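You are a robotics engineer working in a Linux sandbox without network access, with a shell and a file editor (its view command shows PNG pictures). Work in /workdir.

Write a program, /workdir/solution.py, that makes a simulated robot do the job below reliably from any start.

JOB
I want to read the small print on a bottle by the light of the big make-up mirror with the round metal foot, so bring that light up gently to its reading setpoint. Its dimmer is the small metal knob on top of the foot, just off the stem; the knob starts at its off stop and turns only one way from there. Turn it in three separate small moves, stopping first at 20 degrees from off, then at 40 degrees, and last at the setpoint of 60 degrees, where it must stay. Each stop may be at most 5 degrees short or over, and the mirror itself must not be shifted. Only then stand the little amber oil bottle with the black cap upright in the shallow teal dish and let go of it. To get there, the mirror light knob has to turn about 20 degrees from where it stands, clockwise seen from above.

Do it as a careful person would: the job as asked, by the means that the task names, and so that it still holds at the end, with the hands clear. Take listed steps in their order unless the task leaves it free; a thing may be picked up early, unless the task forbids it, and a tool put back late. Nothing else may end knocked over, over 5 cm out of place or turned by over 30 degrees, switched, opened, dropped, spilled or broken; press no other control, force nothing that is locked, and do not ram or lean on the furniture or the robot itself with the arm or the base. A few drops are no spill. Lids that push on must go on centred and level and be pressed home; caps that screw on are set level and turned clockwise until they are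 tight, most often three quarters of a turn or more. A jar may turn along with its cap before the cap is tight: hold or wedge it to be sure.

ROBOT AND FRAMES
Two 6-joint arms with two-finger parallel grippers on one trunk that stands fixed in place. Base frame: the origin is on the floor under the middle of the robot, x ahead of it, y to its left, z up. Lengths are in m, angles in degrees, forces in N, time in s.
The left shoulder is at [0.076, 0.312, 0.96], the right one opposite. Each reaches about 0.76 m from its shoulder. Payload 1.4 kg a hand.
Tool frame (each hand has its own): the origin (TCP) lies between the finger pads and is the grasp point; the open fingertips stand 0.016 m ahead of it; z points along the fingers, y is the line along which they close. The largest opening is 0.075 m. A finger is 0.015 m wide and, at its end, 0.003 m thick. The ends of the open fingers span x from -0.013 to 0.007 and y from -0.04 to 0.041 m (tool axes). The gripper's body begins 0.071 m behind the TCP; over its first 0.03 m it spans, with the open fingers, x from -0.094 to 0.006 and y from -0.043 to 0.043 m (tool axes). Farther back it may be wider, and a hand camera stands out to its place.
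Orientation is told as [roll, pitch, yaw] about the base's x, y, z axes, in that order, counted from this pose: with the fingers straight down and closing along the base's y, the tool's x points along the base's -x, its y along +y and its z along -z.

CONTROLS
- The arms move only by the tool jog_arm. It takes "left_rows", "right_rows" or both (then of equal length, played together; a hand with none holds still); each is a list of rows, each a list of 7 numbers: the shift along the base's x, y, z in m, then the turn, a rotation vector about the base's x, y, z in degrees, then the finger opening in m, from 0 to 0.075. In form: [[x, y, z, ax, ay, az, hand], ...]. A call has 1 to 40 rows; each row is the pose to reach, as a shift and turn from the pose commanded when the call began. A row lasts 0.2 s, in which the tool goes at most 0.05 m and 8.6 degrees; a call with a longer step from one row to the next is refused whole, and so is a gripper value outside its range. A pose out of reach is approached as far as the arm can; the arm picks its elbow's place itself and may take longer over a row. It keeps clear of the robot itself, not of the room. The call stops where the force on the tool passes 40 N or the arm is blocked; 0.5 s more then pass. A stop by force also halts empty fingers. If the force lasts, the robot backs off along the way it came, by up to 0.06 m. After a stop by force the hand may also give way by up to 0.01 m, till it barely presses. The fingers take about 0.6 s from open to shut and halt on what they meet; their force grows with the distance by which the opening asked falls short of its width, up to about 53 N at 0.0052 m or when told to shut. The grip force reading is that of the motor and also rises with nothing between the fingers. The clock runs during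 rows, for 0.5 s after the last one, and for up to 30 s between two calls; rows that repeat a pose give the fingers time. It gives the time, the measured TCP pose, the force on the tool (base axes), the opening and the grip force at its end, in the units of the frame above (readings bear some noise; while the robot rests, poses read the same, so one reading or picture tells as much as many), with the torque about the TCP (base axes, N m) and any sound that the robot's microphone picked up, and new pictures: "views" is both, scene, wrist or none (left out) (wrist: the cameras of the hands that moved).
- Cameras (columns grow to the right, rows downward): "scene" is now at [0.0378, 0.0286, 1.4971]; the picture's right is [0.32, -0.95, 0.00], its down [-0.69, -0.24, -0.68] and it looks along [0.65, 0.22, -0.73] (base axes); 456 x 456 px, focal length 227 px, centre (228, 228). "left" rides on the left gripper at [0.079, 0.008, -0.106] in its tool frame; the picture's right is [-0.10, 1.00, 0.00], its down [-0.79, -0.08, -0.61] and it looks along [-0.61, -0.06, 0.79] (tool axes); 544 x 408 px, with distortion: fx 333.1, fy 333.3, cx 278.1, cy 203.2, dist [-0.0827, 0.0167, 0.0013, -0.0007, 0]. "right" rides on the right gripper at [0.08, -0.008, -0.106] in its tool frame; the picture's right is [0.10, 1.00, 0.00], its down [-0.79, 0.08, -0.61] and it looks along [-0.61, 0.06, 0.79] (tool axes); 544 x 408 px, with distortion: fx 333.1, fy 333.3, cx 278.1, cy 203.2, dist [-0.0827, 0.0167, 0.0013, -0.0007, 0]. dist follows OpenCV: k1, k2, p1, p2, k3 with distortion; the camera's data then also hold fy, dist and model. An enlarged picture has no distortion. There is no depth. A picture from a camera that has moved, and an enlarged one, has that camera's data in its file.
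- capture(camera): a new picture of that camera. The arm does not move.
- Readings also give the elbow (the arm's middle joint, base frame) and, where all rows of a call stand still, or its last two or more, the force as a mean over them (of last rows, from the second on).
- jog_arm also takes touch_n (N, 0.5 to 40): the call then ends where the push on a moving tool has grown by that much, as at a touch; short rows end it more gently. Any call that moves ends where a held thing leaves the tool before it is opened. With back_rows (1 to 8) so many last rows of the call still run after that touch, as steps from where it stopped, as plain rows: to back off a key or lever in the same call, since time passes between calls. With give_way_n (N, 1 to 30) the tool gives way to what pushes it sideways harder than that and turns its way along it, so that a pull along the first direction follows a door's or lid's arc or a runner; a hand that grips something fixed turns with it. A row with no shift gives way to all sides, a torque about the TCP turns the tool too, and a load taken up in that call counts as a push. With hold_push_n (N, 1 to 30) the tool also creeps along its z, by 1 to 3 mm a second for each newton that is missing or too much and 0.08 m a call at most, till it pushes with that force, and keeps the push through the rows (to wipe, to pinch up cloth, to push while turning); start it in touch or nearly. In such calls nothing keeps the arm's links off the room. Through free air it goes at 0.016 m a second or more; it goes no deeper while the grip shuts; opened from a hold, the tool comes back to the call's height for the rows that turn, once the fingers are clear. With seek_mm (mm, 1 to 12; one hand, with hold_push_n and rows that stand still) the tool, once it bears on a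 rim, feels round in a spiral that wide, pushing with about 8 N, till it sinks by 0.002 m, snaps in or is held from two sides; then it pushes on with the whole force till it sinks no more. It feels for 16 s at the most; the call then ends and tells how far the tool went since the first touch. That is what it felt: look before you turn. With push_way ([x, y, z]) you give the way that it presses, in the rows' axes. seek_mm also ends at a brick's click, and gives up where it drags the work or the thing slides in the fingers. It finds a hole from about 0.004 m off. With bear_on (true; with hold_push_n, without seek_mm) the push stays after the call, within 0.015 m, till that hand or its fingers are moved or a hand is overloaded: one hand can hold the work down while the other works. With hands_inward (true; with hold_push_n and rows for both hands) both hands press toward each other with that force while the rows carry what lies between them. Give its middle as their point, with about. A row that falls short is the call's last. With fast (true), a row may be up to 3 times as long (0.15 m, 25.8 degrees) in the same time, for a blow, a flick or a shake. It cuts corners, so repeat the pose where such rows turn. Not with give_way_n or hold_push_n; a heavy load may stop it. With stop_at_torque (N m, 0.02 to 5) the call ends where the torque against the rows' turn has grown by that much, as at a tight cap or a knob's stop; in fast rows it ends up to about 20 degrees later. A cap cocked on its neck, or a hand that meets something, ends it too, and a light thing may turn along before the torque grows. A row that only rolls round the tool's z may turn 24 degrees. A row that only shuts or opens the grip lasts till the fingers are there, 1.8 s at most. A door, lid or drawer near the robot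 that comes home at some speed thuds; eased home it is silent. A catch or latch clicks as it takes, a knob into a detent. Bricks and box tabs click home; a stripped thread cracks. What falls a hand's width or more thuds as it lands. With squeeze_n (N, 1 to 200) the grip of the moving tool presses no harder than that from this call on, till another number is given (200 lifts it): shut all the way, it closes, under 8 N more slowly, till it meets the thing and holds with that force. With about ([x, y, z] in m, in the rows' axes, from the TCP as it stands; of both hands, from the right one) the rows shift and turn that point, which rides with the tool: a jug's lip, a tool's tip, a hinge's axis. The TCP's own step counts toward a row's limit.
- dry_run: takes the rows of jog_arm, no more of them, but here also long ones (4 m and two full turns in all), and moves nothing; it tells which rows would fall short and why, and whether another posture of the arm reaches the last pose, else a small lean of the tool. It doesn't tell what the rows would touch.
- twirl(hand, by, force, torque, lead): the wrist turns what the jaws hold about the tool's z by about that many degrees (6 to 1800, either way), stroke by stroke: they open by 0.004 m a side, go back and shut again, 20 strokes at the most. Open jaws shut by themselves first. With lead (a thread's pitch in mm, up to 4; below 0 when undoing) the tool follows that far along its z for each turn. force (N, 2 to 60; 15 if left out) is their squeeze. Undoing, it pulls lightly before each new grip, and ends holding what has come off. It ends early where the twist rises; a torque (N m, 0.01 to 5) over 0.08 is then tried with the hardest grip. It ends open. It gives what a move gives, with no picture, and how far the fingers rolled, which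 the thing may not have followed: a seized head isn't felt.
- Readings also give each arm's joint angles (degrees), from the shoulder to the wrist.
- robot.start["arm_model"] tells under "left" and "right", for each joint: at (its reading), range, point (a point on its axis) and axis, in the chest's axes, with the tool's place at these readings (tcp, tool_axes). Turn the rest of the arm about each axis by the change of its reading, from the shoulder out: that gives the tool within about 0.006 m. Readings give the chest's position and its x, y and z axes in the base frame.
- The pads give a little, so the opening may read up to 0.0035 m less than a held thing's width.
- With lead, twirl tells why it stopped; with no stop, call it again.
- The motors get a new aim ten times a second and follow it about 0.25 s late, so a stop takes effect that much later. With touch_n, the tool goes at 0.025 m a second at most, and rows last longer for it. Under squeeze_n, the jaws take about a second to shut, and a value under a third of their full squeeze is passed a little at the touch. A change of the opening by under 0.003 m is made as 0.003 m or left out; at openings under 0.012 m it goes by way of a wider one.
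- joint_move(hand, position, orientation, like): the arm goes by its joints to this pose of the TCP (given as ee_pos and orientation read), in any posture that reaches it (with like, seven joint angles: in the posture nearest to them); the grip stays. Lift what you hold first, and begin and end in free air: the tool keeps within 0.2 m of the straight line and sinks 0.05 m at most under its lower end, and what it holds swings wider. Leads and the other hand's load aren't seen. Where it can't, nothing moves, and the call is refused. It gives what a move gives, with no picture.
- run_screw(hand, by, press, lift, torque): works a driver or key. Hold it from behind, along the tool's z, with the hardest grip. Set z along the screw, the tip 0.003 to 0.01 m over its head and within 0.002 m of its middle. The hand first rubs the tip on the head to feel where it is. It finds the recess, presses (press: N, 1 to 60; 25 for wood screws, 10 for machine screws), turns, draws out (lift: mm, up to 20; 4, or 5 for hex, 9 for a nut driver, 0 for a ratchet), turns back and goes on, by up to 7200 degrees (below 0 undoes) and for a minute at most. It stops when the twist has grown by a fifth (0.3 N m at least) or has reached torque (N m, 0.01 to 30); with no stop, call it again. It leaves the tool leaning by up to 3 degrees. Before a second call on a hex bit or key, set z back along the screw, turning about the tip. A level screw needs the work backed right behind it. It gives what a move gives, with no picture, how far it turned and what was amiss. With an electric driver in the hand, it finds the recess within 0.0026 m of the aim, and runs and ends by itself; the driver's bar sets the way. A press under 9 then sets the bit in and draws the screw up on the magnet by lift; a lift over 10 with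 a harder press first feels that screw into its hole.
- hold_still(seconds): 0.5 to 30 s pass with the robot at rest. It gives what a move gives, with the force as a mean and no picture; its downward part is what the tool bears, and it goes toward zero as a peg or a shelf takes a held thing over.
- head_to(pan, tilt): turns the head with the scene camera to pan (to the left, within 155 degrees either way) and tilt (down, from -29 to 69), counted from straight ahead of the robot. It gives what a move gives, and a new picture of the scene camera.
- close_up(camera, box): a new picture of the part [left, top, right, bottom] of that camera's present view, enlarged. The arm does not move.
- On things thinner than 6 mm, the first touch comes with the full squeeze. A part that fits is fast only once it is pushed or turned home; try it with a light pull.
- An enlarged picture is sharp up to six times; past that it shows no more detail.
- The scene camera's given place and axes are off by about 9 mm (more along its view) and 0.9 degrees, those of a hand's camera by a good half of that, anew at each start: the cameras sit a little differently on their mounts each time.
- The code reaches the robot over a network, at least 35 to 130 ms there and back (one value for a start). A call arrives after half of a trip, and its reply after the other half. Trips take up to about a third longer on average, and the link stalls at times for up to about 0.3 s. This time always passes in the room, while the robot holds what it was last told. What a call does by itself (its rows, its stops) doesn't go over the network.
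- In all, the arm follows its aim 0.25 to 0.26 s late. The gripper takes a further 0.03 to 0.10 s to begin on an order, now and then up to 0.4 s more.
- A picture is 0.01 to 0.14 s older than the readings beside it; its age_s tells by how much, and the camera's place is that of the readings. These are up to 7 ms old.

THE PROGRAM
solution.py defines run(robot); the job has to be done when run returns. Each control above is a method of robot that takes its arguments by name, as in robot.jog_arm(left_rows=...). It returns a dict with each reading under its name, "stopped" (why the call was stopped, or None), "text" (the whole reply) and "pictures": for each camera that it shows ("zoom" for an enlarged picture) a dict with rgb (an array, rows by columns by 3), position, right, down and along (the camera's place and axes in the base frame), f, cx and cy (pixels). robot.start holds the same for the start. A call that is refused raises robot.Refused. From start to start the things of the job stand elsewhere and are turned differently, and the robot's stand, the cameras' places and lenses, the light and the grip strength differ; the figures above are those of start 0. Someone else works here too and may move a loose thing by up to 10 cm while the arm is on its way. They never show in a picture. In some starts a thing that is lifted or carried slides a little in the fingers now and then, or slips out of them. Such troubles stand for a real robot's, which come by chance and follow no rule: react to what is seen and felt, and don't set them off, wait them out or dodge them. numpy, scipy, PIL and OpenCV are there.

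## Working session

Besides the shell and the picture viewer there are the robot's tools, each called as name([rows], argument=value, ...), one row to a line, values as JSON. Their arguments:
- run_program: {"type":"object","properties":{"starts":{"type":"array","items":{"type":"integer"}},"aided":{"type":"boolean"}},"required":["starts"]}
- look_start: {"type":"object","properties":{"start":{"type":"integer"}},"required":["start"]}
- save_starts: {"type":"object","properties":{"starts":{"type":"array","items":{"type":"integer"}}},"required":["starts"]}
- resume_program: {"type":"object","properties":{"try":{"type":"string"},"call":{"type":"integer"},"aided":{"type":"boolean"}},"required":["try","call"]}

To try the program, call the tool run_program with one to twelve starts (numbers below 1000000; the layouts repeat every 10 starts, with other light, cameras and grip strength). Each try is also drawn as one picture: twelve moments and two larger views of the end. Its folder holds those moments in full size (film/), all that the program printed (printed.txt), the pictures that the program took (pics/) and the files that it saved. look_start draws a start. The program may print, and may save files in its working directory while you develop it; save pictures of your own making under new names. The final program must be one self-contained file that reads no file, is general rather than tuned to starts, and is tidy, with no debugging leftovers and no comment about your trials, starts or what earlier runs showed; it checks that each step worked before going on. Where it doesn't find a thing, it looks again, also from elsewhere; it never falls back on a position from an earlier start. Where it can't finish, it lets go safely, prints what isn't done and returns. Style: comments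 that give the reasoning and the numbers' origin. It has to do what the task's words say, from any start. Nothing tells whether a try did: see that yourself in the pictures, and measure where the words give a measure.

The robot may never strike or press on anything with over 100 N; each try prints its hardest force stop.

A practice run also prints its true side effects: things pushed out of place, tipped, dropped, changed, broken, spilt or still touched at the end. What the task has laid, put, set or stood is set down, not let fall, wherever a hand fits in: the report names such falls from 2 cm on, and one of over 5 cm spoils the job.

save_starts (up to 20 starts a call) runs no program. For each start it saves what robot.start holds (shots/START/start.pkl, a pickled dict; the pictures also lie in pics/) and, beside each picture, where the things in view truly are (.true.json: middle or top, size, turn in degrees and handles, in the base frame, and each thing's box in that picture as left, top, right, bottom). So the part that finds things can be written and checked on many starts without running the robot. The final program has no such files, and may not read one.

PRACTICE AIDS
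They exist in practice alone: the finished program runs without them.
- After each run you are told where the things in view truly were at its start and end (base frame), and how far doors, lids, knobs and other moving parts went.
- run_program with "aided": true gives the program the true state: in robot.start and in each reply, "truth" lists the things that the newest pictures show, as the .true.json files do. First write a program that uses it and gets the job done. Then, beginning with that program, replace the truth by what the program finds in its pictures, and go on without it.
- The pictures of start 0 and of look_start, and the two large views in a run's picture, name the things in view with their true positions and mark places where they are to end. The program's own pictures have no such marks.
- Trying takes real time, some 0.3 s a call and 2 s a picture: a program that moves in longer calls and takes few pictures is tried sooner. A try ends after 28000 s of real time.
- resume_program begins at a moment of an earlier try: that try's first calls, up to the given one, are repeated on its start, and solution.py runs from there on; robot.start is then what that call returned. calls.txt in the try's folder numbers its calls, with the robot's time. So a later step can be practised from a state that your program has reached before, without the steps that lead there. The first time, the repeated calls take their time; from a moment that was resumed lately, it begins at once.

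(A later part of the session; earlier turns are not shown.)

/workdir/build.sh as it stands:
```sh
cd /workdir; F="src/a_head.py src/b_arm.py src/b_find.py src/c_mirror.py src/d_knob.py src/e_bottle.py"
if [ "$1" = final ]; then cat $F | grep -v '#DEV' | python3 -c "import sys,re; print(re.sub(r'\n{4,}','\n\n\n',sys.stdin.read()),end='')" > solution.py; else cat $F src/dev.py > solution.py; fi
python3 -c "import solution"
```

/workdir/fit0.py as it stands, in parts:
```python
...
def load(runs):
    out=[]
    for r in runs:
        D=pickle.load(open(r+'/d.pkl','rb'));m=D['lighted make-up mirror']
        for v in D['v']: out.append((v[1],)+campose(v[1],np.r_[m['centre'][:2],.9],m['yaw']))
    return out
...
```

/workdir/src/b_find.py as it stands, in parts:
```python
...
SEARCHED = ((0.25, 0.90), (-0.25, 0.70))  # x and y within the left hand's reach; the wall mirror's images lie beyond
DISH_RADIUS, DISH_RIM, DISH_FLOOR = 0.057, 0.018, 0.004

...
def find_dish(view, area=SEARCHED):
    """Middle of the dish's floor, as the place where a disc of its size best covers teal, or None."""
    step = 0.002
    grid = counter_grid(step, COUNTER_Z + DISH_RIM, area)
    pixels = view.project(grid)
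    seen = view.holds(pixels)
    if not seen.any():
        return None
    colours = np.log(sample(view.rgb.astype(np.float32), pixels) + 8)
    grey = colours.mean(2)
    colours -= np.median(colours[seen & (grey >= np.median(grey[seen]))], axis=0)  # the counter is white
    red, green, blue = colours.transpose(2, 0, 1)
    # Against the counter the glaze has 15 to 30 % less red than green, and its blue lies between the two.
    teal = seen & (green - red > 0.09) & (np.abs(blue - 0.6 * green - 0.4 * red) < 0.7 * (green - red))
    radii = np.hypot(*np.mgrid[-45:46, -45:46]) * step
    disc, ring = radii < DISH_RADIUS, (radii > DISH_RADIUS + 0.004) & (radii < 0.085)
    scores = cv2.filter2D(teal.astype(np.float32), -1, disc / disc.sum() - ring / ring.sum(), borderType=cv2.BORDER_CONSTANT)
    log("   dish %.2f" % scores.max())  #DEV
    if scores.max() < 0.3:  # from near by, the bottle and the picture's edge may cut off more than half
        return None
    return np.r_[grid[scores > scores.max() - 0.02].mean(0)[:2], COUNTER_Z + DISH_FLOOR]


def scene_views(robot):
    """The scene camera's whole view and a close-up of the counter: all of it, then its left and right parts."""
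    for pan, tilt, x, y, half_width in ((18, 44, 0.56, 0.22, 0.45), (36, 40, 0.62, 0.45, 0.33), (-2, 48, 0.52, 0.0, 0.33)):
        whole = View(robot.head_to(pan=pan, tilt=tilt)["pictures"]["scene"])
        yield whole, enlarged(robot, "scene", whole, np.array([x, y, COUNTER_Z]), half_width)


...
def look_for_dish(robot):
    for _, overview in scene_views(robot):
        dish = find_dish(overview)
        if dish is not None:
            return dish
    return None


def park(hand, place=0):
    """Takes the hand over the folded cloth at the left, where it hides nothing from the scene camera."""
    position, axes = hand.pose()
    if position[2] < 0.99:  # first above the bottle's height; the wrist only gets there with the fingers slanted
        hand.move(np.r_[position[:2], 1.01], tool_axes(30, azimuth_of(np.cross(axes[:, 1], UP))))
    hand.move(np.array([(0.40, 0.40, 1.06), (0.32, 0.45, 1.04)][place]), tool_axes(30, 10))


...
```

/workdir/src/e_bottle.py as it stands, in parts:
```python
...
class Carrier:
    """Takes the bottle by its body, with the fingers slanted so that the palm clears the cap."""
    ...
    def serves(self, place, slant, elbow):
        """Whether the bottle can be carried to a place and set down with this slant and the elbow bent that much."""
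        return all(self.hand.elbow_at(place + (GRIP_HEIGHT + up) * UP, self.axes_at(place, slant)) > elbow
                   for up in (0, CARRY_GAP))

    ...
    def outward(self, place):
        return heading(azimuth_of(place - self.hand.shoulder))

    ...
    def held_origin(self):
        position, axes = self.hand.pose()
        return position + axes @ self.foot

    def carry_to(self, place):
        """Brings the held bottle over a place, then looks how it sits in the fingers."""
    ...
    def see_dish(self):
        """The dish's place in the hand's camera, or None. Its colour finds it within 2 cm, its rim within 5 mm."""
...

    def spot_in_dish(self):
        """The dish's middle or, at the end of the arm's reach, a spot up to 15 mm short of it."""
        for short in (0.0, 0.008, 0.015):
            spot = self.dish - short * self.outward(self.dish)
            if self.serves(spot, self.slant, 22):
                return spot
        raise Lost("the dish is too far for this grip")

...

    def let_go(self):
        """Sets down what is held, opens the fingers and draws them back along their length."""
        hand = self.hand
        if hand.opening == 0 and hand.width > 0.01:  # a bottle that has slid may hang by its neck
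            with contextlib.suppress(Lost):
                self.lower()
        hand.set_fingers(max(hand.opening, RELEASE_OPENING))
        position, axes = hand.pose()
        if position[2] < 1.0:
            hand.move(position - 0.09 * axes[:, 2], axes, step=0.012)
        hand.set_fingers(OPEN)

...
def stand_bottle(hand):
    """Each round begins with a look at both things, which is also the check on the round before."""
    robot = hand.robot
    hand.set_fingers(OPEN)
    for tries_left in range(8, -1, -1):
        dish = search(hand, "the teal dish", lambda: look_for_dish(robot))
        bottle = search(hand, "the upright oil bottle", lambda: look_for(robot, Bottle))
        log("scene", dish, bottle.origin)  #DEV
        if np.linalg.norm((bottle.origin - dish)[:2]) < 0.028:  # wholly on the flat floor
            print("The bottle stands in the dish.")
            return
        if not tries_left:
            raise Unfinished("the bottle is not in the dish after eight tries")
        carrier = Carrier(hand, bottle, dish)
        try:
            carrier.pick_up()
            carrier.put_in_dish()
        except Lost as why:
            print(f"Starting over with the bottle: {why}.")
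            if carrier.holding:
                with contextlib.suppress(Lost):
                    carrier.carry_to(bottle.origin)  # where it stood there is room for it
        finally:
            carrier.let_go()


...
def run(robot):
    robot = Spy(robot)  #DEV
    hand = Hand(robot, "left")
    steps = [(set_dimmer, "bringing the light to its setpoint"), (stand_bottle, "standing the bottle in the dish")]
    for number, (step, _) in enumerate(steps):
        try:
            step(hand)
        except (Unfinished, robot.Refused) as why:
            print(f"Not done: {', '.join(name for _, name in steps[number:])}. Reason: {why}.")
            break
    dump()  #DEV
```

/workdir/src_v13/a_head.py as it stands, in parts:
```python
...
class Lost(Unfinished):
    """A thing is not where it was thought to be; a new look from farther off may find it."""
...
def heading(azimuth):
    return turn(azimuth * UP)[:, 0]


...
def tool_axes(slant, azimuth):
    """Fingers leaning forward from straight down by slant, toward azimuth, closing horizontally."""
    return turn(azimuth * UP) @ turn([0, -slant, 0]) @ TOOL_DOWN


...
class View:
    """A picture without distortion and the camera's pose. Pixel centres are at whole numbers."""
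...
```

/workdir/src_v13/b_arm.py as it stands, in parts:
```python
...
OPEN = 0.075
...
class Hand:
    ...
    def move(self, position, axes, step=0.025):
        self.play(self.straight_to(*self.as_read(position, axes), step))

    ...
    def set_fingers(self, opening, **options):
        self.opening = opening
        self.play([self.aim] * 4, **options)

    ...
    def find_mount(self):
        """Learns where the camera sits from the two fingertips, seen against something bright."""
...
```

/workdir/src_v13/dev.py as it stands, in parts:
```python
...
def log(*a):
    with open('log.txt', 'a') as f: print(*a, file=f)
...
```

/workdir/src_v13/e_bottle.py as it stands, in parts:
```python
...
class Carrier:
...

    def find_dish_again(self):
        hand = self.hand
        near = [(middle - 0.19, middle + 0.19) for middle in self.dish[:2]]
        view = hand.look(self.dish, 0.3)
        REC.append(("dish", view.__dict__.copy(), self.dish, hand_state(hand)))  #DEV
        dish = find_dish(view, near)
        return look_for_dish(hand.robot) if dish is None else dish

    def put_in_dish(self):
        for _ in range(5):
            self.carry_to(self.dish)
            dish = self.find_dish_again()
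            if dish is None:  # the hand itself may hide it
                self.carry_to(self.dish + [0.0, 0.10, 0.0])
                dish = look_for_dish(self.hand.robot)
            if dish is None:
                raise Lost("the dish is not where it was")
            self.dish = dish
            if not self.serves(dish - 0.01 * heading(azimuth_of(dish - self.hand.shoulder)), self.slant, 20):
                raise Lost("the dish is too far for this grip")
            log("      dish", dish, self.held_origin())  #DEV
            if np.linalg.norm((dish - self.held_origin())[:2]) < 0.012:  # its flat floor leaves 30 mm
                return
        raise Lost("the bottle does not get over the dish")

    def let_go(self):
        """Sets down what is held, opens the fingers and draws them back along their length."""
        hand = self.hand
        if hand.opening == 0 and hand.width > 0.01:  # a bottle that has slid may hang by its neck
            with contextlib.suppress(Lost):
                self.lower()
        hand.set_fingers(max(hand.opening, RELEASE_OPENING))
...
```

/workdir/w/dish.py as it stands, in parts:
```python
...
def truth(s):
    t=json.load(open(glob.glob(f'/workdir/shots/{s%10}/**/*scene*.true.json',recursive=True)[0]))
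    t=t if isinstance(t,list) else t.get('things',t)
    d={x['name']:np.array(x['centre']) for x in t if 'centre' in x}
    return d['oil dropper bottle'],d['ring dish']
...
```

```bash
cd /workdir && python3 - <<'E'
p='src/b_find.py'; s=open(p).read()
s=s.replace("DISH_RADIUS, DISH_RIM, DISH_FLOOR = 0.057, 0.018, 0.004","DISH_RADIUS, DISH_RIM = 0.057, 0.018")
s=s.replace("COUNTER_Z + DISH_FLOOR]","COUNTER_Z]").replace('"""Middle of the dish\'s floor, as the place','"""Middle of the dish\'s foot, as the place')
open(p,'w').write(s)
p='src/e_bottle.py'; s=open(p).read()
a=s.index("    def spot_in_dish(self):"); b=s.index("    def let_go(self):")
s=s[:a]+'''    def find_dish_again(self):
        """Looks from over the dish's last place, then from farther back, then with the scene camera."""
        dish = self.see_dish()
        if dish is None:
            self.carry_to(self.dish - 0.11 * self.outward(self.dish))
            dish = self.see_dish()
        if dish is None:
            dish = look_for_dish(self.hand.robot)
        if dish is None:
            raise Lost("the dish is not where it was")
        return dish

    def spot_in_dish(self):
        """The dish's middle or, at the end of the arm's reach, a spot up to 15 mm short of it."""
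        for short in (0.0, 0.008, 0.015):
            spot = self.dish - short * self.outward(self.dish)
            if self.serves(spot, self.slant, 22):
                return spot
        raise Lost("the dish is too far for this grip")

    def put_in_dish(self):
        for _ in range(5):
            self.carry_to(self.spot_in_dish())
            self.dish = self.find_dish_again()
            log("      dish", self.dish, self.held_origin())  #DEV
            miss = (self.spot_in_dish() - self.held_origin())[:2]
            if np.linalg.norm(miss) < 0.008:  # the flat floor leaves the bottle 30 mm to each side
                return
        raise Lost("the bottle does not get over the dish")

'''+s[b:]
s=s.replace('''        carrier = Carrier(hand, bottle, dish)
''','''        dish = fault(robot, tries_left == 8, bottle, dish)  #DEV
        carrier = Carrier(hand, bottle, dish)
''')
s=s.replace('''    for number, (step, _) in enumerate(steps):
''','''    steps = steps[SKIP_KNOB:]  #DEV
    if SKIP_KNOB: hand.set_fingers(OPEN); park(hand); hand.move(np.array([0.45, 0.25, 1.02]), tool_axes(15, 0)); log(hand.find_mount())  #DEV
    for number, (step, _) in enumerate(steps):
''')
open(p,'w').write(s)
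open('src/dev.py','a').write('''SKIP_KNOB, FAULT = 1, 1
def fault(robot, first, bottle, dish):
    if not (FAULT and first): return dish
    rng = np.random.default_rng(int(robot.start['pictures']['scene']['rgb'].sum()) % 2**31)
    by = rng.uniform(0.05, 0.10) * heading(rng.uniform(0, 360)); which = rng.integers(2)
    log("FAULT", ["bottle", "dish"][which], -by)
    if which: return dish + by
    bottle.origin = bottle.origin + by
    return dish
''')
E
sh build.sh; cat > w/dish3.py <<'E'
from dish import *
from PIL import Image
for run in sorted(glob.glob('/workdir/runs/01[23]_*')):
    s=int(run.split('start')[1]); tb,td=truth(s); out=[]
    for j in sorted(glob.glob(run+'/pics/*.json')):
        if j.endswith('true.json'): continue
        d=json.load(open(j))
        if 'zoom' in j and d['position'][2]>1.3 and d['f']<700:
            d['rgb']=np.array(Image.open(j[:-5]+'.png').convert('RGB')); v=S.View(d); sc=[]
            S.log=lambda *a: sc.append(a[0].split()[-1])
            p=S.find_dish(v); out.append((sc[0],None if p is None else int(np.linalg.norm((p-td)[:2])*1000)))
    print(s,out[:1],out[-1:],len(out))
E
cd w; python3 dish3.py; python3 -c "
import re;s=open('dish2.py').read()" ; python3 dish2.py | cut -d'g' -f1
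```

```text
104 [('0.99', 19)] [('0.78', 20)] 5
115 [('1.00', 20)] [('0.80', 21)] 5
126 [('0.99', 12)] [('0.81', 12)] 5
137 [('1.00', 9)] [('0.81', 8)] 5
149 [('0.99', 17)] [('0.79', 17)] 5
150 [('0.99', 12)] [('0.81', 12)] 5
52 [('0.99', 16)] [('0.79', 16)] 5
1000 [('0.99', 5)] [('0.82', 2)] 5
1001 [('1.00', 10)] [('0.79', 11)] 5
1002 [('0.98', 15)] [('0.79', 16)] 13
1003 [('1.00', 5)] [('0.80', 5)] 5
1004 [('1.00', 12)] [('0.82', 12)] 5
1005 [('0.99', 29)] [('0.81', 27)] 5
1006 [('1.00', 4)] [('0.82', 4)] 5
1007 [('1.00', 6)] [('0.81', 7)] 7
1008 [('1.00', 17)] [('0.84', 17)] 5
1009 [('0.99', 14)] [('0.81', 13)] 5
18 [1 2] [-2  3] z -2 s 0.57 
32 [8 3] [2 4] z -2 s 0.60 
41 [0 4] [0 5] z -2 s 0.59 
104 [-7  3] [1 3] z -4 s 0.66 
115 [-14   0] [0 1] z -4 s 0.54 
126 [-14   2] [-1  1] z -5 s 0.60 
137 [-3  3] [-2  4] z -4 s 0.56 
149 [4 1] [3 3] z -3 s 0.60 
150 [-13   2] [-1  2] z -4 s 0.59 
52 [7 2] [1 2] z -1 s 0.50 
1000 [-2  0] [-2  0] z -3 s 0.61 
1001 [-5  5] [0 5] z -3 s 0.58 
1002 [20  3] [5 2] z -1 s 0.49 
1003 [-8  0] [-1  0] z -3 s 0.63 
1004 [-4  3] [-1  3] z -3 s 0.65 
1005 [ 0 -1] [ 4 -1] z -2 s 0.72 
1006 [-3  3] [-1  4] z -4 s 0.61 
1007 [-2  5] [-2  6] z -4 s 0.56 
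1008 [-1  2] [-2  3] z -2 s 0.67 
1009 [-1  2] [0 2] z -2 s 0.55 
```

run_program(starts=[2000,2001,2002,2003,2004,2005,2006,2007,2008,2009])

```text
start 2000: the program ran to its end; ended at 82 s after 55 calls; force stops 0; side effects: none; picture: runs/014_start2000/film.png
truly, at the start (base frame, m): mirror light knob middle [0.671, 0.388, 0.955], turned to 0.0 degrees (shut 0.0, open 90.0); oil dropper bottle middle [0.381, 0.109, 0.94], turned -83.0 degrees; ring dish middle [0.481, 0.136, 0.909], turned -64.0 degrees; white face cloth middle [0.471, 0.362, 0.907], its own corners [[0.339, 0.254, 0.905], [0.343, 0.258, 0.91], [0.637, 0.327, 0.908], [0.633, 0.33, 0.903]], 50% lying open; main cupboard inner door middle [0.388, -0.246, 0.592], turned to 0.0 degrees (shut 0.0, open 100.0); lid middle [0.381, 0.109, 0.974], turned -83.0 degrees; basin plug middle [0.55, 0.567, 0.751], turned -83.0 degrees; main cupboard outer door middle [0.431, -0.611, 0.592], turned to 0.0 degrees (shut 0.0, open 92.0); corner cupboard inner door middle [0.301, 0.495, 0.592], turned to 0.0 degrees (shut 0.0, open 100.0)
truly, at the end (base frame, m): mirror light knob middle [0.671, 0.388, 0.955], turned to 0.0 degrees (shut 0.0, open 90.0); oil dropper bottle middle [0.49, 0.134, 0.944], turned -77.0 degrees; ring dish middle [0.481, 0.136, 0.909], turned -64.0 degrees; white face cloth middle [0.471, 0.362, 0.907], its own corners [[0.339, 0.254, 0.905], [0.343, 0.258, 0.91], [0.637, 0.327, 0.908], [0.633, 0.33, 0.903]], 50% lying open; lid middle [0.49, 0.134, 0.978], turned -77.0 degrees; main cupboard inner door middle [0.388, -0.246, 0.592], turned to 0.0 degrees (shut 0.0, open 100.0); lighted make-up mirror middle [0.719, 0.38, 1.096], turned -89.0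 degrees; power flosser middle [0.753, 0.522, 1.036], turned -71.0 degrees; basin plug middle [0.55, 0.567, 0.751], turned -83.0 degrees; lighted mirror head middle [0.719, 0.38, 1.282], turned to 29.6 degrees (shut -10.0, open 32.0); top vanity drawer middle [0.515, 0.145, 0.771], slid to 0.0 (shut 0.0, open 0.38); flosser base middle [0.753, 0.522, 0.912], turned -83.0 degrees; soap pump middle [0.74, 0.648, 1.095], slid to -0.0 (shut 0.0, open 0.012); flosser base cord middle [0.814, 0.372, 0.999]; mirror cord middle [0.806, 0.277, 1.041]; hand soap bottle middle [0.742, 0.647, 0.982], turned -63.0 degrees
truly, parts that move: mirror light knob turns from 0 (shut) to 90 (open) degrees: 0 at the start, 0 to 0 on the way, 0 at the end; main cupboard inner door turns from 0 (shut) to 100 (open) degrees: 0 at the start, 0 to 0 on the way, 0 at the end; main cupboard outer door turns from 0 (shut) to 92 (open) degrees: 0 at the start, 0 to 0 on the way, 0 at the end; corner cupboard inner door turns from 0 (shut) to 100 (open) degrees: 0 at the start, 0 to 0 on the way, 0 at the end; lighted mirror head turns from -10 (shut) to 32 (open) degrees: 29.6 at the start, 29.6 to 29.6 on the way, 29.6 at the end; top vanity drawer slides from 0 (shut) to 380 (open) mm: 0 at the start, 0 to 0 on the way, 0 at the end; soap pump slides from 0 (shut) to 12 (open) mm: -0 at the start, -0 to -0 on the way, -0 at the end; flosser button slides from 0 (shut) to 2 (open) mm: -0 at the start, -0 to -0 on the way, -0 at the end
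The bottle stands in the dish.

start 2001: the program ran to its end; ended at 90 s after 63 calls; force stops 0; side effects: none; picture: runs/014_start2001/film.png
truly, at the start (base frame, m): oil dropper bottle middle [0.413, 0.151, 0.94], turned -83.0 degrees; ring dish middle [0.572, 0.117, 0.909], turned -147.0 degrees; white face cloth middle [0.503, 0.403, 0.907], its own corners [[0.371, 0.295, 0.905], [0.375, 0.3, 0.91], [0.669, 0.368, 0.908], [0.665, 0.371, 0.903]], 50% lying open; main cupboard inner door middle [0.42, -0.205, 0.592], turned to 0.0 degrees (shut 0.0, open 100.0); lid middle [0.413, 0.151, 0.974], turned -83.0 degrees; main cupboard outer door middle [0.463, -0.57, 0.592], turned to 0.0 degrees (shut 0.0, open 92.0)
truly, at the end (base frame, m): oil dropper bottle middle [0.581, 0.11, 0.944], turned -79.0 degrees; ring dish middle [0.572, 0.117, 0.909], turned -147.0 degrees; white face cloth middle [0.503, 0.403, 0.907], its own corners [[0.371, 0.295, 0.905], [0.375, 0.3, 0.91], [0.669, 0.368, 0.908], [0.665, 0.371, 0.903]], 50% lying open; main cupboard inner door middle [0.42, -0.205, 0.592], turned to 0.0 degrees (shut 0.0, open 100.0); lid middle [0.581, 0.11, 0.978], turned -79.0 degrees; lighted make-up mirror middle [0.751, 0.421, 1.096], turned -89.0 degrees; top vanity drawer middle [0.547, 0.186, 0.771], slid to 0.0 (shut 0.0, open 0.38); lighted mirror head middle [0.751, 0.421, 1.282], turned to 29.6 degrees (shut -10.0, open 32.0); basin plug middle [0.582, 0.609, 0.751], turned -83.0 degrees; power flosser middle [0.785, 0.563, 1.036], turned -71.0 degrees; main cupboard outer door middle [0.463, -0.57, 0.592], turned to 0.0 degrees (shut 0.0, open 92.0); flosser base middle [0.785, 0.563, 0.912], turned -83.0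 degrees; mirror cord middle [0.838, 0.318, 1.041]
truly, parts that move: main cupboard inner door turns from 0 (shut) to 100 (open) degrees: 0 at the start, 0 to 0 on the way, 0 at the end; main cupboard outer door turns from 0 (shut) to 92 (open) degrees: 0 at the start, 0 to 0 on the way, 0 at the end; top vanity drawer slides from 0 (shut) to 380 (open) mm: 0 at the start, 0 to 0 on the way, 0 at the end; lighted mirror head turns from -10 (shut) to 32 (open) degrees: 29.6 at the start, 29.6 to 29.6 on the way, 29.6 at the end; mirror light knob turns from 0 (shut) to 90 (open) degrees: 0 at the start, 0 to 0 on the way, 0 at the end; flosser button slides from 0 (shut) to 2 (open) mm: -0 at the start, -0 to -0 on the way, -0 at the end; second vanity drawer slides from 0 (shut) to 380 (open) mm: 0 at the start, 0 to 0 on the way, 0 at the end; white mirror head turns from -15 (shut) to 35 (open) degrees: 17.1 at the start, 17.1 to 17.1 on the way, 17.1 at the end
The bottle stands in the dish.

start 2002: the program ran to its end; ended at 91 s after 63 calls; force stops 0; side effects: none; picture: runs/014_start2002/film.png
truly, at the start (base frame, m): oil dropper bottle middle [0.596, 0.085, 0.94], turned -51.0 degrees; ring dish middle [0.689, 0.241, 0.909], turned -62.0 degrees; white face cloth middle [0.538, 0.347, 0.907], its own corners [[0.484, 0.185, 0.905], [0.485, 0.191, 0.91], [0.696, 0.405, 0.908], [0.692, 0.405, 0.903]], 50% lying open; corner cupboard inner door middle [0.323, 0.368, 0.592], turned to 0.0 degrees (shut 0.0, open 100.0); lid middle [0.596, 0.085, 0.974], turned -51.0 degrees; top vanity drawer middle [0.691, 0.186, 0.771], slid to 0.0 (shut 0.0, open 0.38)
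truly, at the end (base frame, m): oil dropper bottle middle [0.704, 0.242, 0.944], turned -34.0 degrees; ring dish middle [0.689, 0.241, 0.909], turned -62.0 degrees; white face cloth middle [0.538, 0.347, 0.907], its own corners [[0.484, 0.185, 0.905], [0.485, 0.191, 0.91], [0.696, 0.405, 0.908], [0.692, 0.405, 0.903]], 50% lying open; lid middle [0.704, 0.242, 0.978], turned -34.0 degrees; basin plug middle [0.495, 0.562, 0.751], turned -51.0 degrees; lighted make-up mirror middle [0.738, 0.494, 1.096], turned -57.0 degrees; toothpaste tube middle [0.581, 0.678, 0.912], turned 127.0 degrees; power flosser middle [0.691, 0.632, 1.036], turned -39.0 degrees; hand soap bottle middle [0.615, 0.733, 0.982], turned -31.0 degrees; lighted mirror head middle [0.738, 0.494, 1.282], turned to 29.6 degrees (shut -10.0, open 32.0)
truly, parts that move: corner cupboard inner door turns from 0 (shut) to 100 (open) degrees: 0 at the start, 0 to 0 on the way, 0 at the end; top vanity drawer slides from 0 (shut) to 380 (open) mm: 0 at the start, 0 to 0 on the way, 0 at the end; soap pump slides from 0 (shut) to 12 (open) mm: -0 at the start, -0 to -0 on the way, -0 at the end; corner tap lever turns from 0 (shut) to 24 (open) degrees: -0 at the start, -0 to -0 on the way, -0 at the end; lighted mirror head turns from -10 (shut) to 32 (open) degrees: 29.6 at the start, 29.6 to 29.6 on the way, 29.6 at the end; mirror light knob turns from 0 (shut) to 90 (open) degrees: 0 at the start, 0 to 0 on the way, 0 at the end; flosser button slides from 0 (shut) to 2 (open) mm: -0 at the start, -0 to -0 on the way, -0 at the end; second vanity drawer slides from 0 (shut) to 380 (open) mm: 0 at the start, 0 to 0 on the way, 0 at the end
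The bottle stands in the dish.

start 2003: the program ran to its end; ended at 84 s after 60 calls; force stops 0; side effects: none; picture: runs/014_start2003/film.png
truly, at the start (base frame, m): oil dropper bottle middle [0.375, 0.135, 0.94], turned -89.0 degrees; ring dish middle [0.521, 0.14, 0.909], turned 23.0 degrees; white face cloth middle [0.489, 0.378, 0.907], its own corners [[0.348, 0.283, 0.905], [0.352, 0.287, 0.91], [0.651, 0.327, 0.908], [0.647, 0.33, 0.903]], 50% lying open; basin plug middle [0.61, -0.538, 0.751], turned -89.0 degrees; bandage box middle [0.646, -0.03, 0.951], turned -89.0 degrees; wrapped bandage middle [0.651, -0.028, 0.944], its own corners [[0.609, -0.014, 0.902], [0.609, -0.044, 0.902], [0.681, -0.043, 0.996], [0.68, -0.013, 0.996]], 68% lying open; main tap lever middle [0.776, -0.391, 1.01], turned to -0.0 degrees (shut 0.0, open 24.0); swab jar middle [0.799, -0.201, 0.955], turned -89.0 degrees; tall pad jar middle [0.807, -0.296, 0.985], turned -89.0 degrees; swab jar lid middle [0.799, -0.201, 1.026], turned -89.0 degrees; main cupboard inner door middle [0.347, -0.219, 0.592], turned to 0.0 degrees (shut 0.0, open 100.0); lid middle [0.375, 0.135, 0.974], turned -89.0 degrees; tall pad jar lid middle [0.807, -0.296, 1.081], turned -89.0 degrees; white stand mirror middle [0.777, -0.065, 1.054], turned -83.0 degrees; main cupboard outer door middle [0.355, -0.587, 0.592], turned to 0.0 degrees (shut 0.0, open 92.0)
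truly, at the end (base frame, m): oil dropper bottle middle [0.534, 0.133, 0.944], turned -81.0 degrees; ring dish middle [0.521, 0.14, 0.909], turned 23.0 degrees; white face cloth middle [0.489, 0.378, 0.907], its own corners [[0.348, 0.283, 0.905], [0.352, 0.287, 0.91], [0.651, 0.327, 0.908], [0.647, 0.33, 0.903]], 50% lying open; basin plug middle [0.61, -0.538, 0.751], turned -89.0 degrees; lid middle [0.534, 0.133, 0.978], turned -81.0 degrees; bandage box middle [0.646, -0.03, 0.951], turned -89.0 degrees; wrapped bandage middle [0.651, -0.028, 0.944], its own corners [[0.609, -0.014, 0.902], [0.609, -0.044, 0.902], [0.681, -0.043, 0.996], [0.68, -0.013, 0.996]], 68% lying open; main tap lever middle [0.776, -0.391, 1.01], turned to -0.0 degrees (shut 0.0, open 24.0); swab jar middle [0.799, -0.201, 0.955], turned -89.0 degrees; tall pad jar middle [0.807, -0.296, 0.985], turned -89.0 degrees; swab jar lid middle [0.799, -0.201, 1.026], turned -89.0 degrees; main cupboard inner door middle [0.347, -0.219, 0.592], turned to 0.0 degrees (shut 0.0, open 100.0); lighted make-up mirror middle [0.737, 0.371, 1.096], turned -94.0 degrees; tall pad jar lid middle [0.807, -0.296, 1.081], turned -89.0 degrees; white stand mirror middle [0.777, -0.065, 1.054], turned -83.0 degrees; top vanity drawer middle [0.512, 0.157, 0.771], slid to 0.0 (shut 0.0, open 0.38)
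truly, parts that move: main tap lever turns from 0 (shut) to 24 (open) degrees: -0 at the start, -0 to -0 on the way, -0 at the end; main cupboard inner door turns from 0 (shut) to 100 (open) degrees: 0 at the start, 0 to 0 on the way, 0 at the end; main cupboard outer door turns from 0 (shut) to 92 (open) degrees: 0 at the start, 0 to 0 on the way, 0 at the end; top vanity drawer slides from 0 (shut) to 380 (open) mm: 0 at the start, 0 to 0 on the way, 0 at the end; mirror light knob turns from 0 (shut) to 90 (open) degrees: 0 at the start, 0 to 0 on the way, 0 at the end; second vanity drawer slides from 0 (shut) to 380 (open) mm: 0 at the start, 0 to 0 on the way, 0 at the end; white mirror head turns from -15 (shut) to 35 (open) degrees: 17.1 at the start, 17.1 to 17.1 on the way, 17.1 at the end
The bottle stands in the dish.

start 2004: the program ran to its end; ended at 89 s after 63 calls; force stops 0; side effects: none; picture: runs/014_start2004/film.png
truly, at the start (base frame, m): oil dropper bottle middle [0.375, 0.093, 0.94], turned -87.0 degrees; ring dish middle [0.527, 0.062, 0.909], turned 21.0 degrees; bandage box middle [0.652, -0.061, 0.951], turned -87.0 degrees; wrapped bandage middle [0.657, -0.06, 0.944], its own corners [[0.614, -0.047, 0.902], [0.616, -0.077, 0.902], [0.687, -0.073, 0.996], [0.686, -0.043, 0.996]], 68% lying open; white face cloth middle [0.479, 0.34, 0.907], its own corners [[0.342, 0.239, 0.905], [0.346, 0.244, 0.91], [0.643, 0.295, 0.908], [0.639, 0.298, 0.903]], 50% lying open; main cupboard inner door middle [0.361, -0.263, 0.592], turned to 0.0 degrees (shut 0.0, open 100.0); swab jar middle [0.811, -0.226, 0.955], turned -87.0 degrees; tall pad jar middle [0.824, -0.321, 0.985], turned -87.0 degrees; basin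 plug middle [0.636, -0.571, 0.751], turned -87.0 degrees; main tap lever middle [0.796, -0.417, 1.01], turned to -0.0 degrees (shut 0.0, open 24.0); swab jar lid middle [0.811, -0.226, 1.026], turned -87.0 degrees; white stand mirror middle [0.784, -0.091, 1.054], turned -81.0 degrees; tall pad jar lid middle [0.824, -0.321, 1.081], turned -87.0 degrees; lid middle [0.375, 0.093, 0.974], turned -87.0 degrees; top vanity drawer middle [0.511, 0.12, 0.771], slid to 0.0 (shut 0.0, open 0.38); basin plug middle [0.57, 0.54, 0.751], turned -87.0 degrees
truly, at the end (base frame, m): oil dropper bottle middle [0.54, 0.056, 0.944], turned -80.0 degrees; ring dish middle [0.527, 0.062, 0.909], turned 21.0 degrees; white face cloth middle [0.479, 0.34, 0.907], its own corners [[0.342, 0.239, 0.905], [0.346, 0.244, 0.91], [0.643, 0.295, 0.908], [0.639, 0.298, 0.903]], 50% lying open; bandage box middle [0.652, -0.061, 0.951], turned -87.0 degrees; wrapped bandage middle [0.657, -0.06, 0.944], its own corners [[0.614, -0.047, 0.902], [0.616, -0.077, 0.902], [0.687, -0.073, 0.996], [0.686, -0.043, 0.996]], 68% lying open; wrapped bandage middle [0.663, -0.061, 0.949], its own corners [[0.625, -0.049, 0.902], [0.627, -0.079, 0.902], [0.69, -0.075, 1.004], [0.688, -0.045, 1.004]], 60% lying open; wrapped bandage middle [0.669, -0.059, 0.954], its own corners [[0.637, -0.046, 0.902], [0.639, -0.076, 0.902], [0.692, -0.073, 1.01], [0.69, -0.043, 1.01]], 49% lying open; wrapped bandage middle [0.673, -0.061, 0.957], its own corners [[0.646, -0.047, 0.902], [0.647, -0.077, 0.902], [0.693, -0.075, 1.014], [0.692, -0.045, 1.014]], 45% lying open; wrapped bandage middle [0.676, -0.059, 0.958], its own corners [[0.652, -0.045, 0.902], [0.654, -0.075, 0.902], [0.694, -0.073, 1.017], [0.692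, -0.043, 1.017]], 42% lying open; main cupboard inner door middle [0.361, -0.263, 0.592], turned to 0.0 degrees (shut 0.0, open 100.0); swab jar middle [0.811, -0.226, 0.955], turned -87.0 degrees; tall pad jar middle [0.824, -0.321, 0.985], turned -87.0 degrees; basin plug middle [0.636, -0.571, 0.751], turned -87.0 degrees; main tap lever middle [0.796, -0.417, 1.01], turned to -0.0 degrees (shut 0.0, open 24.0); swab jar lid middle [0.811, -0.226, 1.026], turned -87.0 degrees; lighted make-up mirror middle [0.728, 0.343, 1.096], turned -92.0 degrees
truly, parts that move: main cupboard inner door turns from 0 (shut) to 100 (open) degrees: 0 at the start, 0 to 0 on the way, 0 at the end; main tap lever turns from 0 (shut) to 24 (open) degrees: -0 at the start, -0 to -0 on the way, -0 at the end; top vanity drawer slides from 0 (shut) to 380 (open) mm: 0 at the start, 0 to 0 on the way, 0 at the end; mirror light knob turns from 0 (shut) to 90 (open) degrees: 0 at the start, 0 to 0 on the way, 0 at the end; white mirror head turns from -15 (shut) to 35 (open) degrees: 17.1 at the start, 17.1 to 17.1 on the way, 17.1 at the end
The bottle stands in the dish.

start 2005: the program ran to its end; ended at 85 s after 61 calls; force stops 0; side effects: none; picture: runs/014_start2005/film.png
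truly, at the start (base frame, m): oil dropper bottle middle [0.385, 0.105, 0.94], turned -83.0 degrees; ring dish middle [0.523, 0.08, 0.909], turned 64.0 degrees; white face cloth middle [0.476, 0.358, 0.907], its own corners [[0.344, 0.249, 0.905], [0.348, 0.254, 0.91], [0.641, 0.323, 0.908], [0.637, 0.325, 0.903]], 50% lying open; main cupboard inner door middle [0.392, -0.251, 0.592], turned to 0.0 degrees (shut 0.0, open 100.0); lid middle [0.385, 0.105, 0.974], turned -83.0 degrees; basin plug middle [0.555, 0.563, 0.751], turned -83.0 degrees; main cupboard outer door middle [0.435, -0.616, 0.592], turned to 0.0 degrees (shut 0.0, open 92.0)
truly, at the end (base frame, m): oil dropper bottle middle [0.538, 0.07, 0.944], turned -79.0 degrees; ring dish middle [0.523, 0.08, 0.909], turned 64.0 degrees; white face cloth middle [0.476, 0.358, 0.907], its own corners [[0.344, 0.249, 0.905], [0.348, 0.254, 0.91], [0.641, 0.323, 0.908], [0.637, 0.325, 0.903]], 50% lying open; main cupboard inner door middle [0.392, -0.251, 0.592], turned to 0.0 degrees (shut 0.0, open 100.0); lighted make-up mirror middle [0.723, 0.375, 1.096], turned -89.0 degrees; lid middle [0.538, 0.07, 0.978], turned -79.0 degrees; power flosser middle [0.758, 0.517, 1.036], turned -71.0 degrees; basin plug middle [0.555, 0.563, 0.751], turned -83.0 degrees; lighted mirror head middle [0.723, 0.375, 1.282], turned to 29.6 degrees (shut -10.0, open 32.0); flosser base middle [0.758, 0.517, 0.912], turned -83.0 degrees; top vanity drawer middle [0.519, 0.14, 0.771], slid to 0.0 (shut 0.0, open 0.38); soap pump middle [0.745, 0.643, 1.095], slid to -0.0 (shut 0.0, open 0.012); flosser base cord middle [0.818, 0.367, 0.999]; hand soap bottle middle [0.747, 0.643, 0.982], turned -63.0 degrees; mirror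 cord middle [0.811, 0.273, 1.041]; main cupboard outer door middle [0.435, -0.616, 0.592], turned to 0.0 degrees (shut 0.0, open 92.0)
truly, parts that move: main cupboard inner door turns from 0 (shut) to 100 (open) degrees: 0 at the start, 0 to 0 on the way, 0 at the end; main cupboard outer door turns from 0 (shut) to 92 (open) degrees: 0 at the start, 0 to 0 on the way, 0 at the end; lighted mirror head turns from -10 (shut) to 32 (open) degrees: 29.6 at the start, 29.6 to 29.6 on the way, 29.6 at the end; top vanity drawer slides from 0 (shut) to 380 (open) mm: 0 at the start, 0 to 0 on the way, 0 at the end; soap pump slides from 0 (shut) to 12 (open) mm: -0 at the start, -0 to -0 on the way, -0 at the end; mirror light knob turns from 0 (shut) to 90 (open) degrees: 0 at the start, 0 to 0 on the way, 0 at the end; flosser button slides from 0 (shut) to 2 (open) mm: -0 at the start, -0 to -0 on the way, -0 at the end; second vanity drawer slides from 0 (shut) to 380 (open) mm: 0 at the start, 0 to 0 on the way, 0 at the end
The bottle stands in the dish.

start 2006: the program ran to its end; ended at 89 s after 67 calls; force stops 0; side effects: none; picture: runs/014_start2006/film.png
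truly, at the start (base frame, m): oil dropper bottle middle [0.408, 0.151, 0.94], turned -84.0 degrees; ring dish middle [0.508, 0.224, 0.909], turned -6.0 degrees; white face cloth middle [0.501, 0.403, 0.907], its own corners [[0.368, 0.296, 0.905], [0.372, 0.301, 0.91], [0.666, 0.366, 0.908], [0.662, 0.369, 0.903]], 50% lying open; main cupboard inner door middle [0.411, -0.204, 0.592], turned to 0.0 degrees (shut 0.0, open 100.0); lid middle [0.408, 0.151, 0.974], turned -84.0 degrees; main cupboard outer door middle [0.45, -0.57, 0.592], turned to 0.0 degrees (shut 0.0, open 92.0)
truly, at the end (base frame, m): oil dropper bottle middle [0.516, 0.222, 0.944], turned -70.0 degrees; ring dish middle [0.508, 0.224, 0.909], turned -6.0 degrees; white face cloth middle [0.501, 0.403, 0.907], its own corners [[0.368, 0.296, 0.905], [0.372, 0.301, 0.91], [0.666, 0.366, 0.908], [0.662, 0.369, 0.903]], 50% lying open; lid middle [0.516, 0.222, 0.978], turned -70.0 degrees; main cupboard inner door middle [0.411, -0.204, 0.592], turned to 0.0 degrees (shut 0.0, open 100.0); lighted make-up mirror middle [0.749, 0.418, 1.096], turned -89.0 degrees; top vanity drawer middle [0.542, 0.185, 0.771], slid to 0.0 (shut 0.0, open 0.38); lighted mirror head middle [0.749, 0.418, 1.282], turned to 29.6 degrees (shut -10.0, open 32.0); basin plug middle [0.582, 0.607, 0.751], turned -84.0 degrees; power flosser middle [0.785, 0.559, 1.036], turned -72.0 degrees; main cupboard outer door middle [0.45, -0.57, 0.592], turned to 0.0 degrees (shut 0.0, open 92.0); mirror cord middle [0.835, 0.314, 1.041]; flosser base middle [0.785, 0.559, 0.912], turned -84.0 degrees; flosser base cord middle [0.844, 0.409, 0.999]
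truly, parts that move: main cupboard inner door turns from 0 (shut) to 100 (open) degrees: 0 at the start, 0 to 0 on the way, 0 at the end; main cupboard outer door turns from 0 (shut) to 92 (open) degrees: 0 at the start, 0 to 0 on the way, 0 at the end; top vanity drawer slides from 0 (shut) to 380 (open) mm: 0 at the start, 0 to 0 on the way, 0 at the end; lighted mirror head turns from -10 (shut) to 32 (open) degrees: 29.6 at the start, 29.6 to 29.6 on the way, 29.6 at the end; mirror light knob turns from 0 (shut) to 90 (open) degrees: 0 at the start, 0 to 0 on the way, 0 at the end; flosser button slides from 0 (shut) to 2 (open) mm: -0 at the start, -0 to -0 on the way, -0 at the end; second vanity drawer slides from 0 (shut) to 380 (open) mm: 0 at the start, 0 to 0 on the way, 0 at the end
Starting over with the bottle: the bottle is not where it was.
The bottle stands in the dish.

start 2007: the program ran to its end; ended at 88 s after 63 calls; force stops 0; side effects: none; picture: runs/014_start2007/film.png
truly, at the start (base frame, m): oil dropper bottle middle [0.377, 0.072, 0.94], turned -89.0 degrees; ring dish middle [0.488, 0.139, 0.909], turned -44.0 degrees; bandage box middle [0.649, -0.092, 0.951], turned -89.0 degrees; wrapped bandage middle [0.654, -0.091, 0.944], its own corners [[0.611, -0.077, 0.902], [0.612, -0.107, 0.902], [0.684, -0.105, 0.996], [0.683, -0.075, 0.996]], 68% lying open; swab jar middle [0.802, -0.263, 0.955], turned -89.0 degrees; white face cloth middle [0.491, 0.315, 0.907], its own corners [[0.35, 0.22, 0.905], [0.354, 0.224, 0.91], [0.653, 0.265, 0.908], [0.649, 0.267, 0.903]], 50% lying open; main cupboard inner door middle [0.35, -0.282, 0.592], turned to 0.0 degrees (shut 0.0, open 100.0); tall pad jar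 middle [0.811, -0.359, 0.985], turned -89.0 degrees; swab jar lid middle [0.802, -0.263, 1.026], turned -89.0 degrees; white stand mirror middle [0.78, -0.127, 1.054], turned -83.0 degrees; main tap lever middle [0.779, -0.453, 1.01], turned to -0.0 degrees (shut 0.0, open 24.0); tall pad jar lid middle [0.811, -0.359, 1.081], turned -89.0 degrees; lid middle [0.377, 0.072, 0.974], turned -89.0 degrees; top vanity drawer middle [0.514, 0.095, 0.771], slid to 0.0 (shut 0.0, open 0.38)
truly, at the end (base frame, m): oil dropper bottle middle [0.493, 0.139, 0.944], turned -69.0 degrees; ring dish middle [0.488, 0.139, 0.909], turned -44.0 degrees; white face cloth middle [0.491, 0.315, 0.907], its own corners [[0.35, 0.22, 0.905], [0.354, 0.224, 0.91], [0.653, 0.265, 0.908], [0.649, 0.267, 0.903]], 50% lying open; bandage box middle [0.649, -0.092, 0.951], turned -89.0 degrees; wrapped bandage middle [0.654, -0.091, 0.944], its own corners [[0.611, -0.077, 0.902], [0.612, -0.107, 0.902], [0.684, -0.105, 0.996], [0.683, -0.075, 0.996]], 68% lying open; lid middle [0.493, 0.139, 0.978], turned -69.0 degrees; swab jar middle [0.802, -0.263, 0.955], turned -89.0 degrees; main cupboard inner door middle [0.35, -0.282, 0.592], turned to 0.0 degrees (shut 0.0, open 100.0); tall pad jar middle [0.811, -0.359, 0.985], turned -89.0 degrees; swab jar lid middle [0.802, -0.263, 1.026], turned -89.0 degrees; white stand mirror middle [0.78, -0.127, 1.054], turned -83.0 degrees; main tap lever middle [0.779, -0.453, 1.01], turned to -0.0 degrees (shut 0.0, open 24.0); lighted make-up mirror middle [0.739, 0.309, 1.096], turned -94.0 degrees; tall pad jar lid middle [0.811, -0.359, 1.081], turned -89.0 degrees; basin plug middle [0.589, 0.512, 0.751], turned -89.0 degrees; power flosser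 middle [0.787, 0.447, 1.036], turned -77.0 degrees
truly, parts that move: main cupboard inner door turns from 0 (shut) to 100 (open) degrees: 0 at the start, 0 to 0 on the way, 0 at the end; main tap lever turns from 0 (shut) to 24 (open) degrees: -0 at the start, -0 to -0 on the way, -0 at the end; top vanity drawer slides from 0 (shut) to 380 (open) mm: 0 at the start, 0 to 0 on the way, 0 at the end; mirror light knob turns from 0 (shut) to 90 (open) degrees: 0 at the start, 0 to 0 on the way, 0 at the end; second vanity drawer slides from 0 (shut) to 380 (open) mm: 0 at the start, 0 to 0 on the way, 0 at the end
Starting over with the bottle: the bottle is not where it was.
The bottle stands in the dish.

start 2008: the program ran to its end; ended at 90 s after 65 calls; force stops 0; side effects: none; picture: runs/014_start2008/film.png
truly, at the start (base frame, m): oil dropper bottle middle [0.399, 0.058, 0.94], turned -97.0 degrees; ring dish middle [0.521, 0.013, 0.909], turned -128.0 degrees; white face cloth middle [0.545, 0.283, 0.907], its own corners [[0.392, 0.209, 0.905], [0.397, 0.212, 0.91], [0.698, 0.21, 0.908], [0.695, 0.213, 0.903]], 50% lying open; lid middle [0.399, 0.058, 0.974], turned -97.0 degrees; bandage box middle [0.644, -0.142, 0.951], turned -97.0 degrees; main cupboard inner door middle [0.322, -0.289, 0.592], turned to 0.0 degrees (shut 0.0, open 100.0); wrapped bandage middle [0.65, -0.142, 0.944], its own corners [[0.609, -0.122, 0.902], [0.606, -0.152, 0.902], [0.677, -0.16, 0.996], [0.68, -0.131, 0.996]], 68% lying open; corner cupboard inner door middle [0.411, 0.452, 0.592], turned to 0.0 degrees (shut 0.0, open 100.0); top vanity drawer middle [0.537, 0.061, 0.771], slid to 0.0 (shut 0.0, open 0.38); swab jar middle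 [0.771, -0.333, 0.955], turned -97.0 degrees; basin plug middle [0.537, -0.641, 0.751], turned -97.0 degrees; white stand mirror middle [0.769, -0.196, 1.054], turned -91.0 degrees; swab jar lid middle [0.771, -0.333, 1.026], turned -97.0 degrees; tall pad jar middle [0.767, -0.429, 0.985], turned -97.0 degrees; main tap lever middle [0.722, -0.518, 1.01], turned to -0.0 degrees (shut 0.0, open 24.0); tall pad jar lid middle [0.767, -0.429, 1.081], turned -97.0 degrees
truly, at the end (base frame, m): oil dropper bottle middle [0.526, 0.009, 0.944], turned -93.0 degrees; ring dish middle [0.521, 0.013, 0.909], turned -128.0 degrees; white face cloth middle [0.545, 0.283, 0.907], its own corners [[0.392, 0.209, 0.905], [0.397, 0.212, 0.91], [0.698, 0.21, 0.908], [0.695, 0.213, 0.903]], 50% lying open; bandage box middle [0.644, -0.142, 0.951], turned -97.0 degrees; main cupboard inner door middle [0.322, -0.289, 0.592], turned to 0.0 degrees (shut 0.0, open 100.0); wrapped bandage middle [0.65, -0.142, 0.944], its own corners [[0.609, -0.122, 0.902], [0.606, -0.152, 0.902], [0.677, -0.16, 0.996], [0.68, -0.131, 0.996]], 68% lying open; lid middle [0.526, 0.009, 0.978], turned -93.0 degrees; swab jar middle [0.771, -0.333, 0.955], turned -97.0 degrees; basin plug middle [0.537, -0.641, 0.751], turned -97.0 degrees; white stand mirror middle [0.769, -0.196, 1.054], turned -91.0 degrees; swab jar lid middle [0.771, -0.333, 1.026], turned -97.0 degrees; tall pad jar middle [0.767, -0.429, 0.985], turned -97.0 degrees; top vanity drawer middle [0.537, 0.061, 0.771], slid to 0.0 (shut 0.0, open 0.38); main tap lever middle [0.722, -0.518, 1.01], turned to -0.0 degrees (shut 0.0, open 24.0); lighted make-up mirror middle [0.79, 0.242, 1.096], turned -102.0 degrees; tall pad jar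 lid middle [0.767, -0.429, 1.081], turned -97.0 degrees
truly, parts that move: main cupboard inner door turns from 0 (shut) to 100 (open) degrees: 0 at the start, 0 to 0 on the way, 0 at the end; corner cupboard inner door turns from 0 (shut) to 100 (open) degrees: 0 at the start, 0 to 0 on the way, 0 at the end; top vanity drawer slides from 0 (shut) to 380 (open) mm: 0 at the start, 0 to 0 on the way, 0 at the end; main tap lever turns from 0 (shut) to 24 (open) degrees: -0 at the start, -0 to -0 on the way, -0 at the end; mirror light knob turns from 0 (shut) to 90 (open) degrees: 0 at the start, 0 to 0 on the way, 0 at the end; second vanity drawer slides from 0 (shut) to 380 (open) mm: 0 at the start, 0 to 0 on the way, 0 at the end; white mirror head turns from -15 (shut) to 35 (open) degrees: 17.1 at the start, 17.1 to 17.1 on the way, 17.1 at the end
Starting over with the bottle: the bottle is not where it was.
The bottle stands in the dish.

start 2009: the program ran to its end; ended at 86 s after 60 calls; force stops 0; side effects: none; picture: runs/014_start2009/film.png
truly, at the start (base frame, m): oil dropper bottle middle [0.39, 0.053, 0.94], turned -90.0 degrees; ring dish middle [0.568, 0.061, 0.909], turned 177.0 degrees; bandage box middle [0.657, -0.118, 0.951], turned -90.0 degrees; wrapped bandage middle [0.663, -0.117, 0.944], its own corners [[0.62, -0.102, 0.902], [0.62, -0.132, 0.902], [0.692, -0.132, 0.996], [0.692, -0.102, 0.996]], 68% lying open; wrapped bandage middle [0.669, -0.119, 0.949], its own corners [[0.631, -0.104, 0.902], [0.631, -0.134, 0.902], [0.694, -0.134, 1.004], [0.694, -0.104, 1.004]], 60% lying open; swab jar middle [0.806, -0.293, 0.955], turned -90.0 degrees; main cupboard inner door middle [0.354, -0.301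, 0.592], turned to 0.0 degrees (shut 0.0, open 100.0); white stand mirror middle [0.787, -0.157, 1.054], turned -84.0 degrees; swab jar lid middle [0.806, -0.293, 1.026], turned -90.0 degrees; tall pad jar middle [0.813, -0.389, 0.985], turned -90.0 degrees; white face cloth middle [0.51, 0.293, 0.907], its own corners [[0.366, 0.201, 0.905], [0.37, 0.205, 0.91], [0.67, 0.238, 0.908], [0.666, 0.241, 0.903]], 50% lying open; main tap lever middle [0.779, -0.482, 1.01], turned to -0.0 degrees (shut 0.0, open 24.0); lid middle [0.39, 0.053, 0.974], turned -90.0 degrees; tall pad jar lid middle [0.813, -0.389, 1.081], turned -90.0 degrees; top vanity drawer middle [0.527, 0.072, 0.771], slid to 0.0 (shut 0.0, open 0.38); white mirror head middle [0.787, -0.157, 1.197], turned to 17.1 degrees (shut -15.0, open 35.0)
truly, at the end (base frame, m): oil dropper bottle middle [0.569, 0.057, 0.944], turned -78.0 degrees; ring dish middle [0.568, 0.061, 0.909], turned 177.0 degrees; white face cloth middle [0.51, 0.293, 0.907], its own corners [[0.366, 0.201, 0.905], [0.37, 0.205, 0.91], [0.67, 0.238, 0.908], [0.666, 0.241, 0.903]], 50% lying open; bandage box middle [0.657, -0.118, 0.951], turned -90.0 degrees; wrapped bandage middle [0.663, -0.117, 0.944], its own corners [[0.62, -0.102, 0.902], [0.62, -0.132, 0.902], [0.692, -0.132, 0.996], [0.692, -0.102, 0.996]], 68% lying open; wrapped bandage middle [0.669, -0.119, 0.949], its own corners [[0.631, -0.104, 0.902], [0.631, -0.134, 0.902], [0.694, -0.134, 1.004], [0.694, -0.104, 1.004]], 60% lying open; swab jar middle [0.806, -0.293, 0.955], turned -90.0 degrees; main cupboard inner door middle [0.354, -0.301, 0.592], turned to 0.0 degrees (shut 0.0, open 100.0); white stand mirror middle [0.787, -0.157, 1.054], turned -84.0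 degrees; swab jar lid middle [0.806, -0.293, 1.026], turned -90.0 degrees; tall pad jar middle [0.813, -0.389, 0.985], turned -90.0 degrees; main tap lever middle [0.779, -0.482, 1.01], turned to -0.0 degrees (shut 0.0, open 24.0); lid middle [0.569, 0.057, 0.978], turned -78.0 degrees; tall pad jar lid middle [0.813, -0.389, 1.081], turned -90.0 degrees; top vanity drawer middle [0.527, 0.072, 0.771], slid to 0.0 (shut 0.0, open 0.38); basin plug middle [0.613, 0.487, 0.751], turned -90.0 degrees
truly, parts that move: main cupboard inner door turns from 0 (shut) to 100 (open) degrees: 0 at the start, 0 to 0 on the way, 0 at the end; main tap lever turns from 0 (shut) to 24 (open) degrees: -0 at the start, -0 to -0 on the way, -0 at the end; top vanity drawer slides from 0 (shut) to 380 (open) mm: 0 at the start, 0 to 0 on the way, 0 at the end; white mirror head turns from -15 (shut) to 35 (open) degrees: 17.1 at the start, 17.1 to 17.1 on the way, 17.1 at the end; mirror light knob turns from 0 (shut) to 90 (open) degrees: 0 at the start, 0 to 0 on the way, 0 at the end
Starting over with the bottle: the bottle is not where it was.
The bottle stands in the dish.
```

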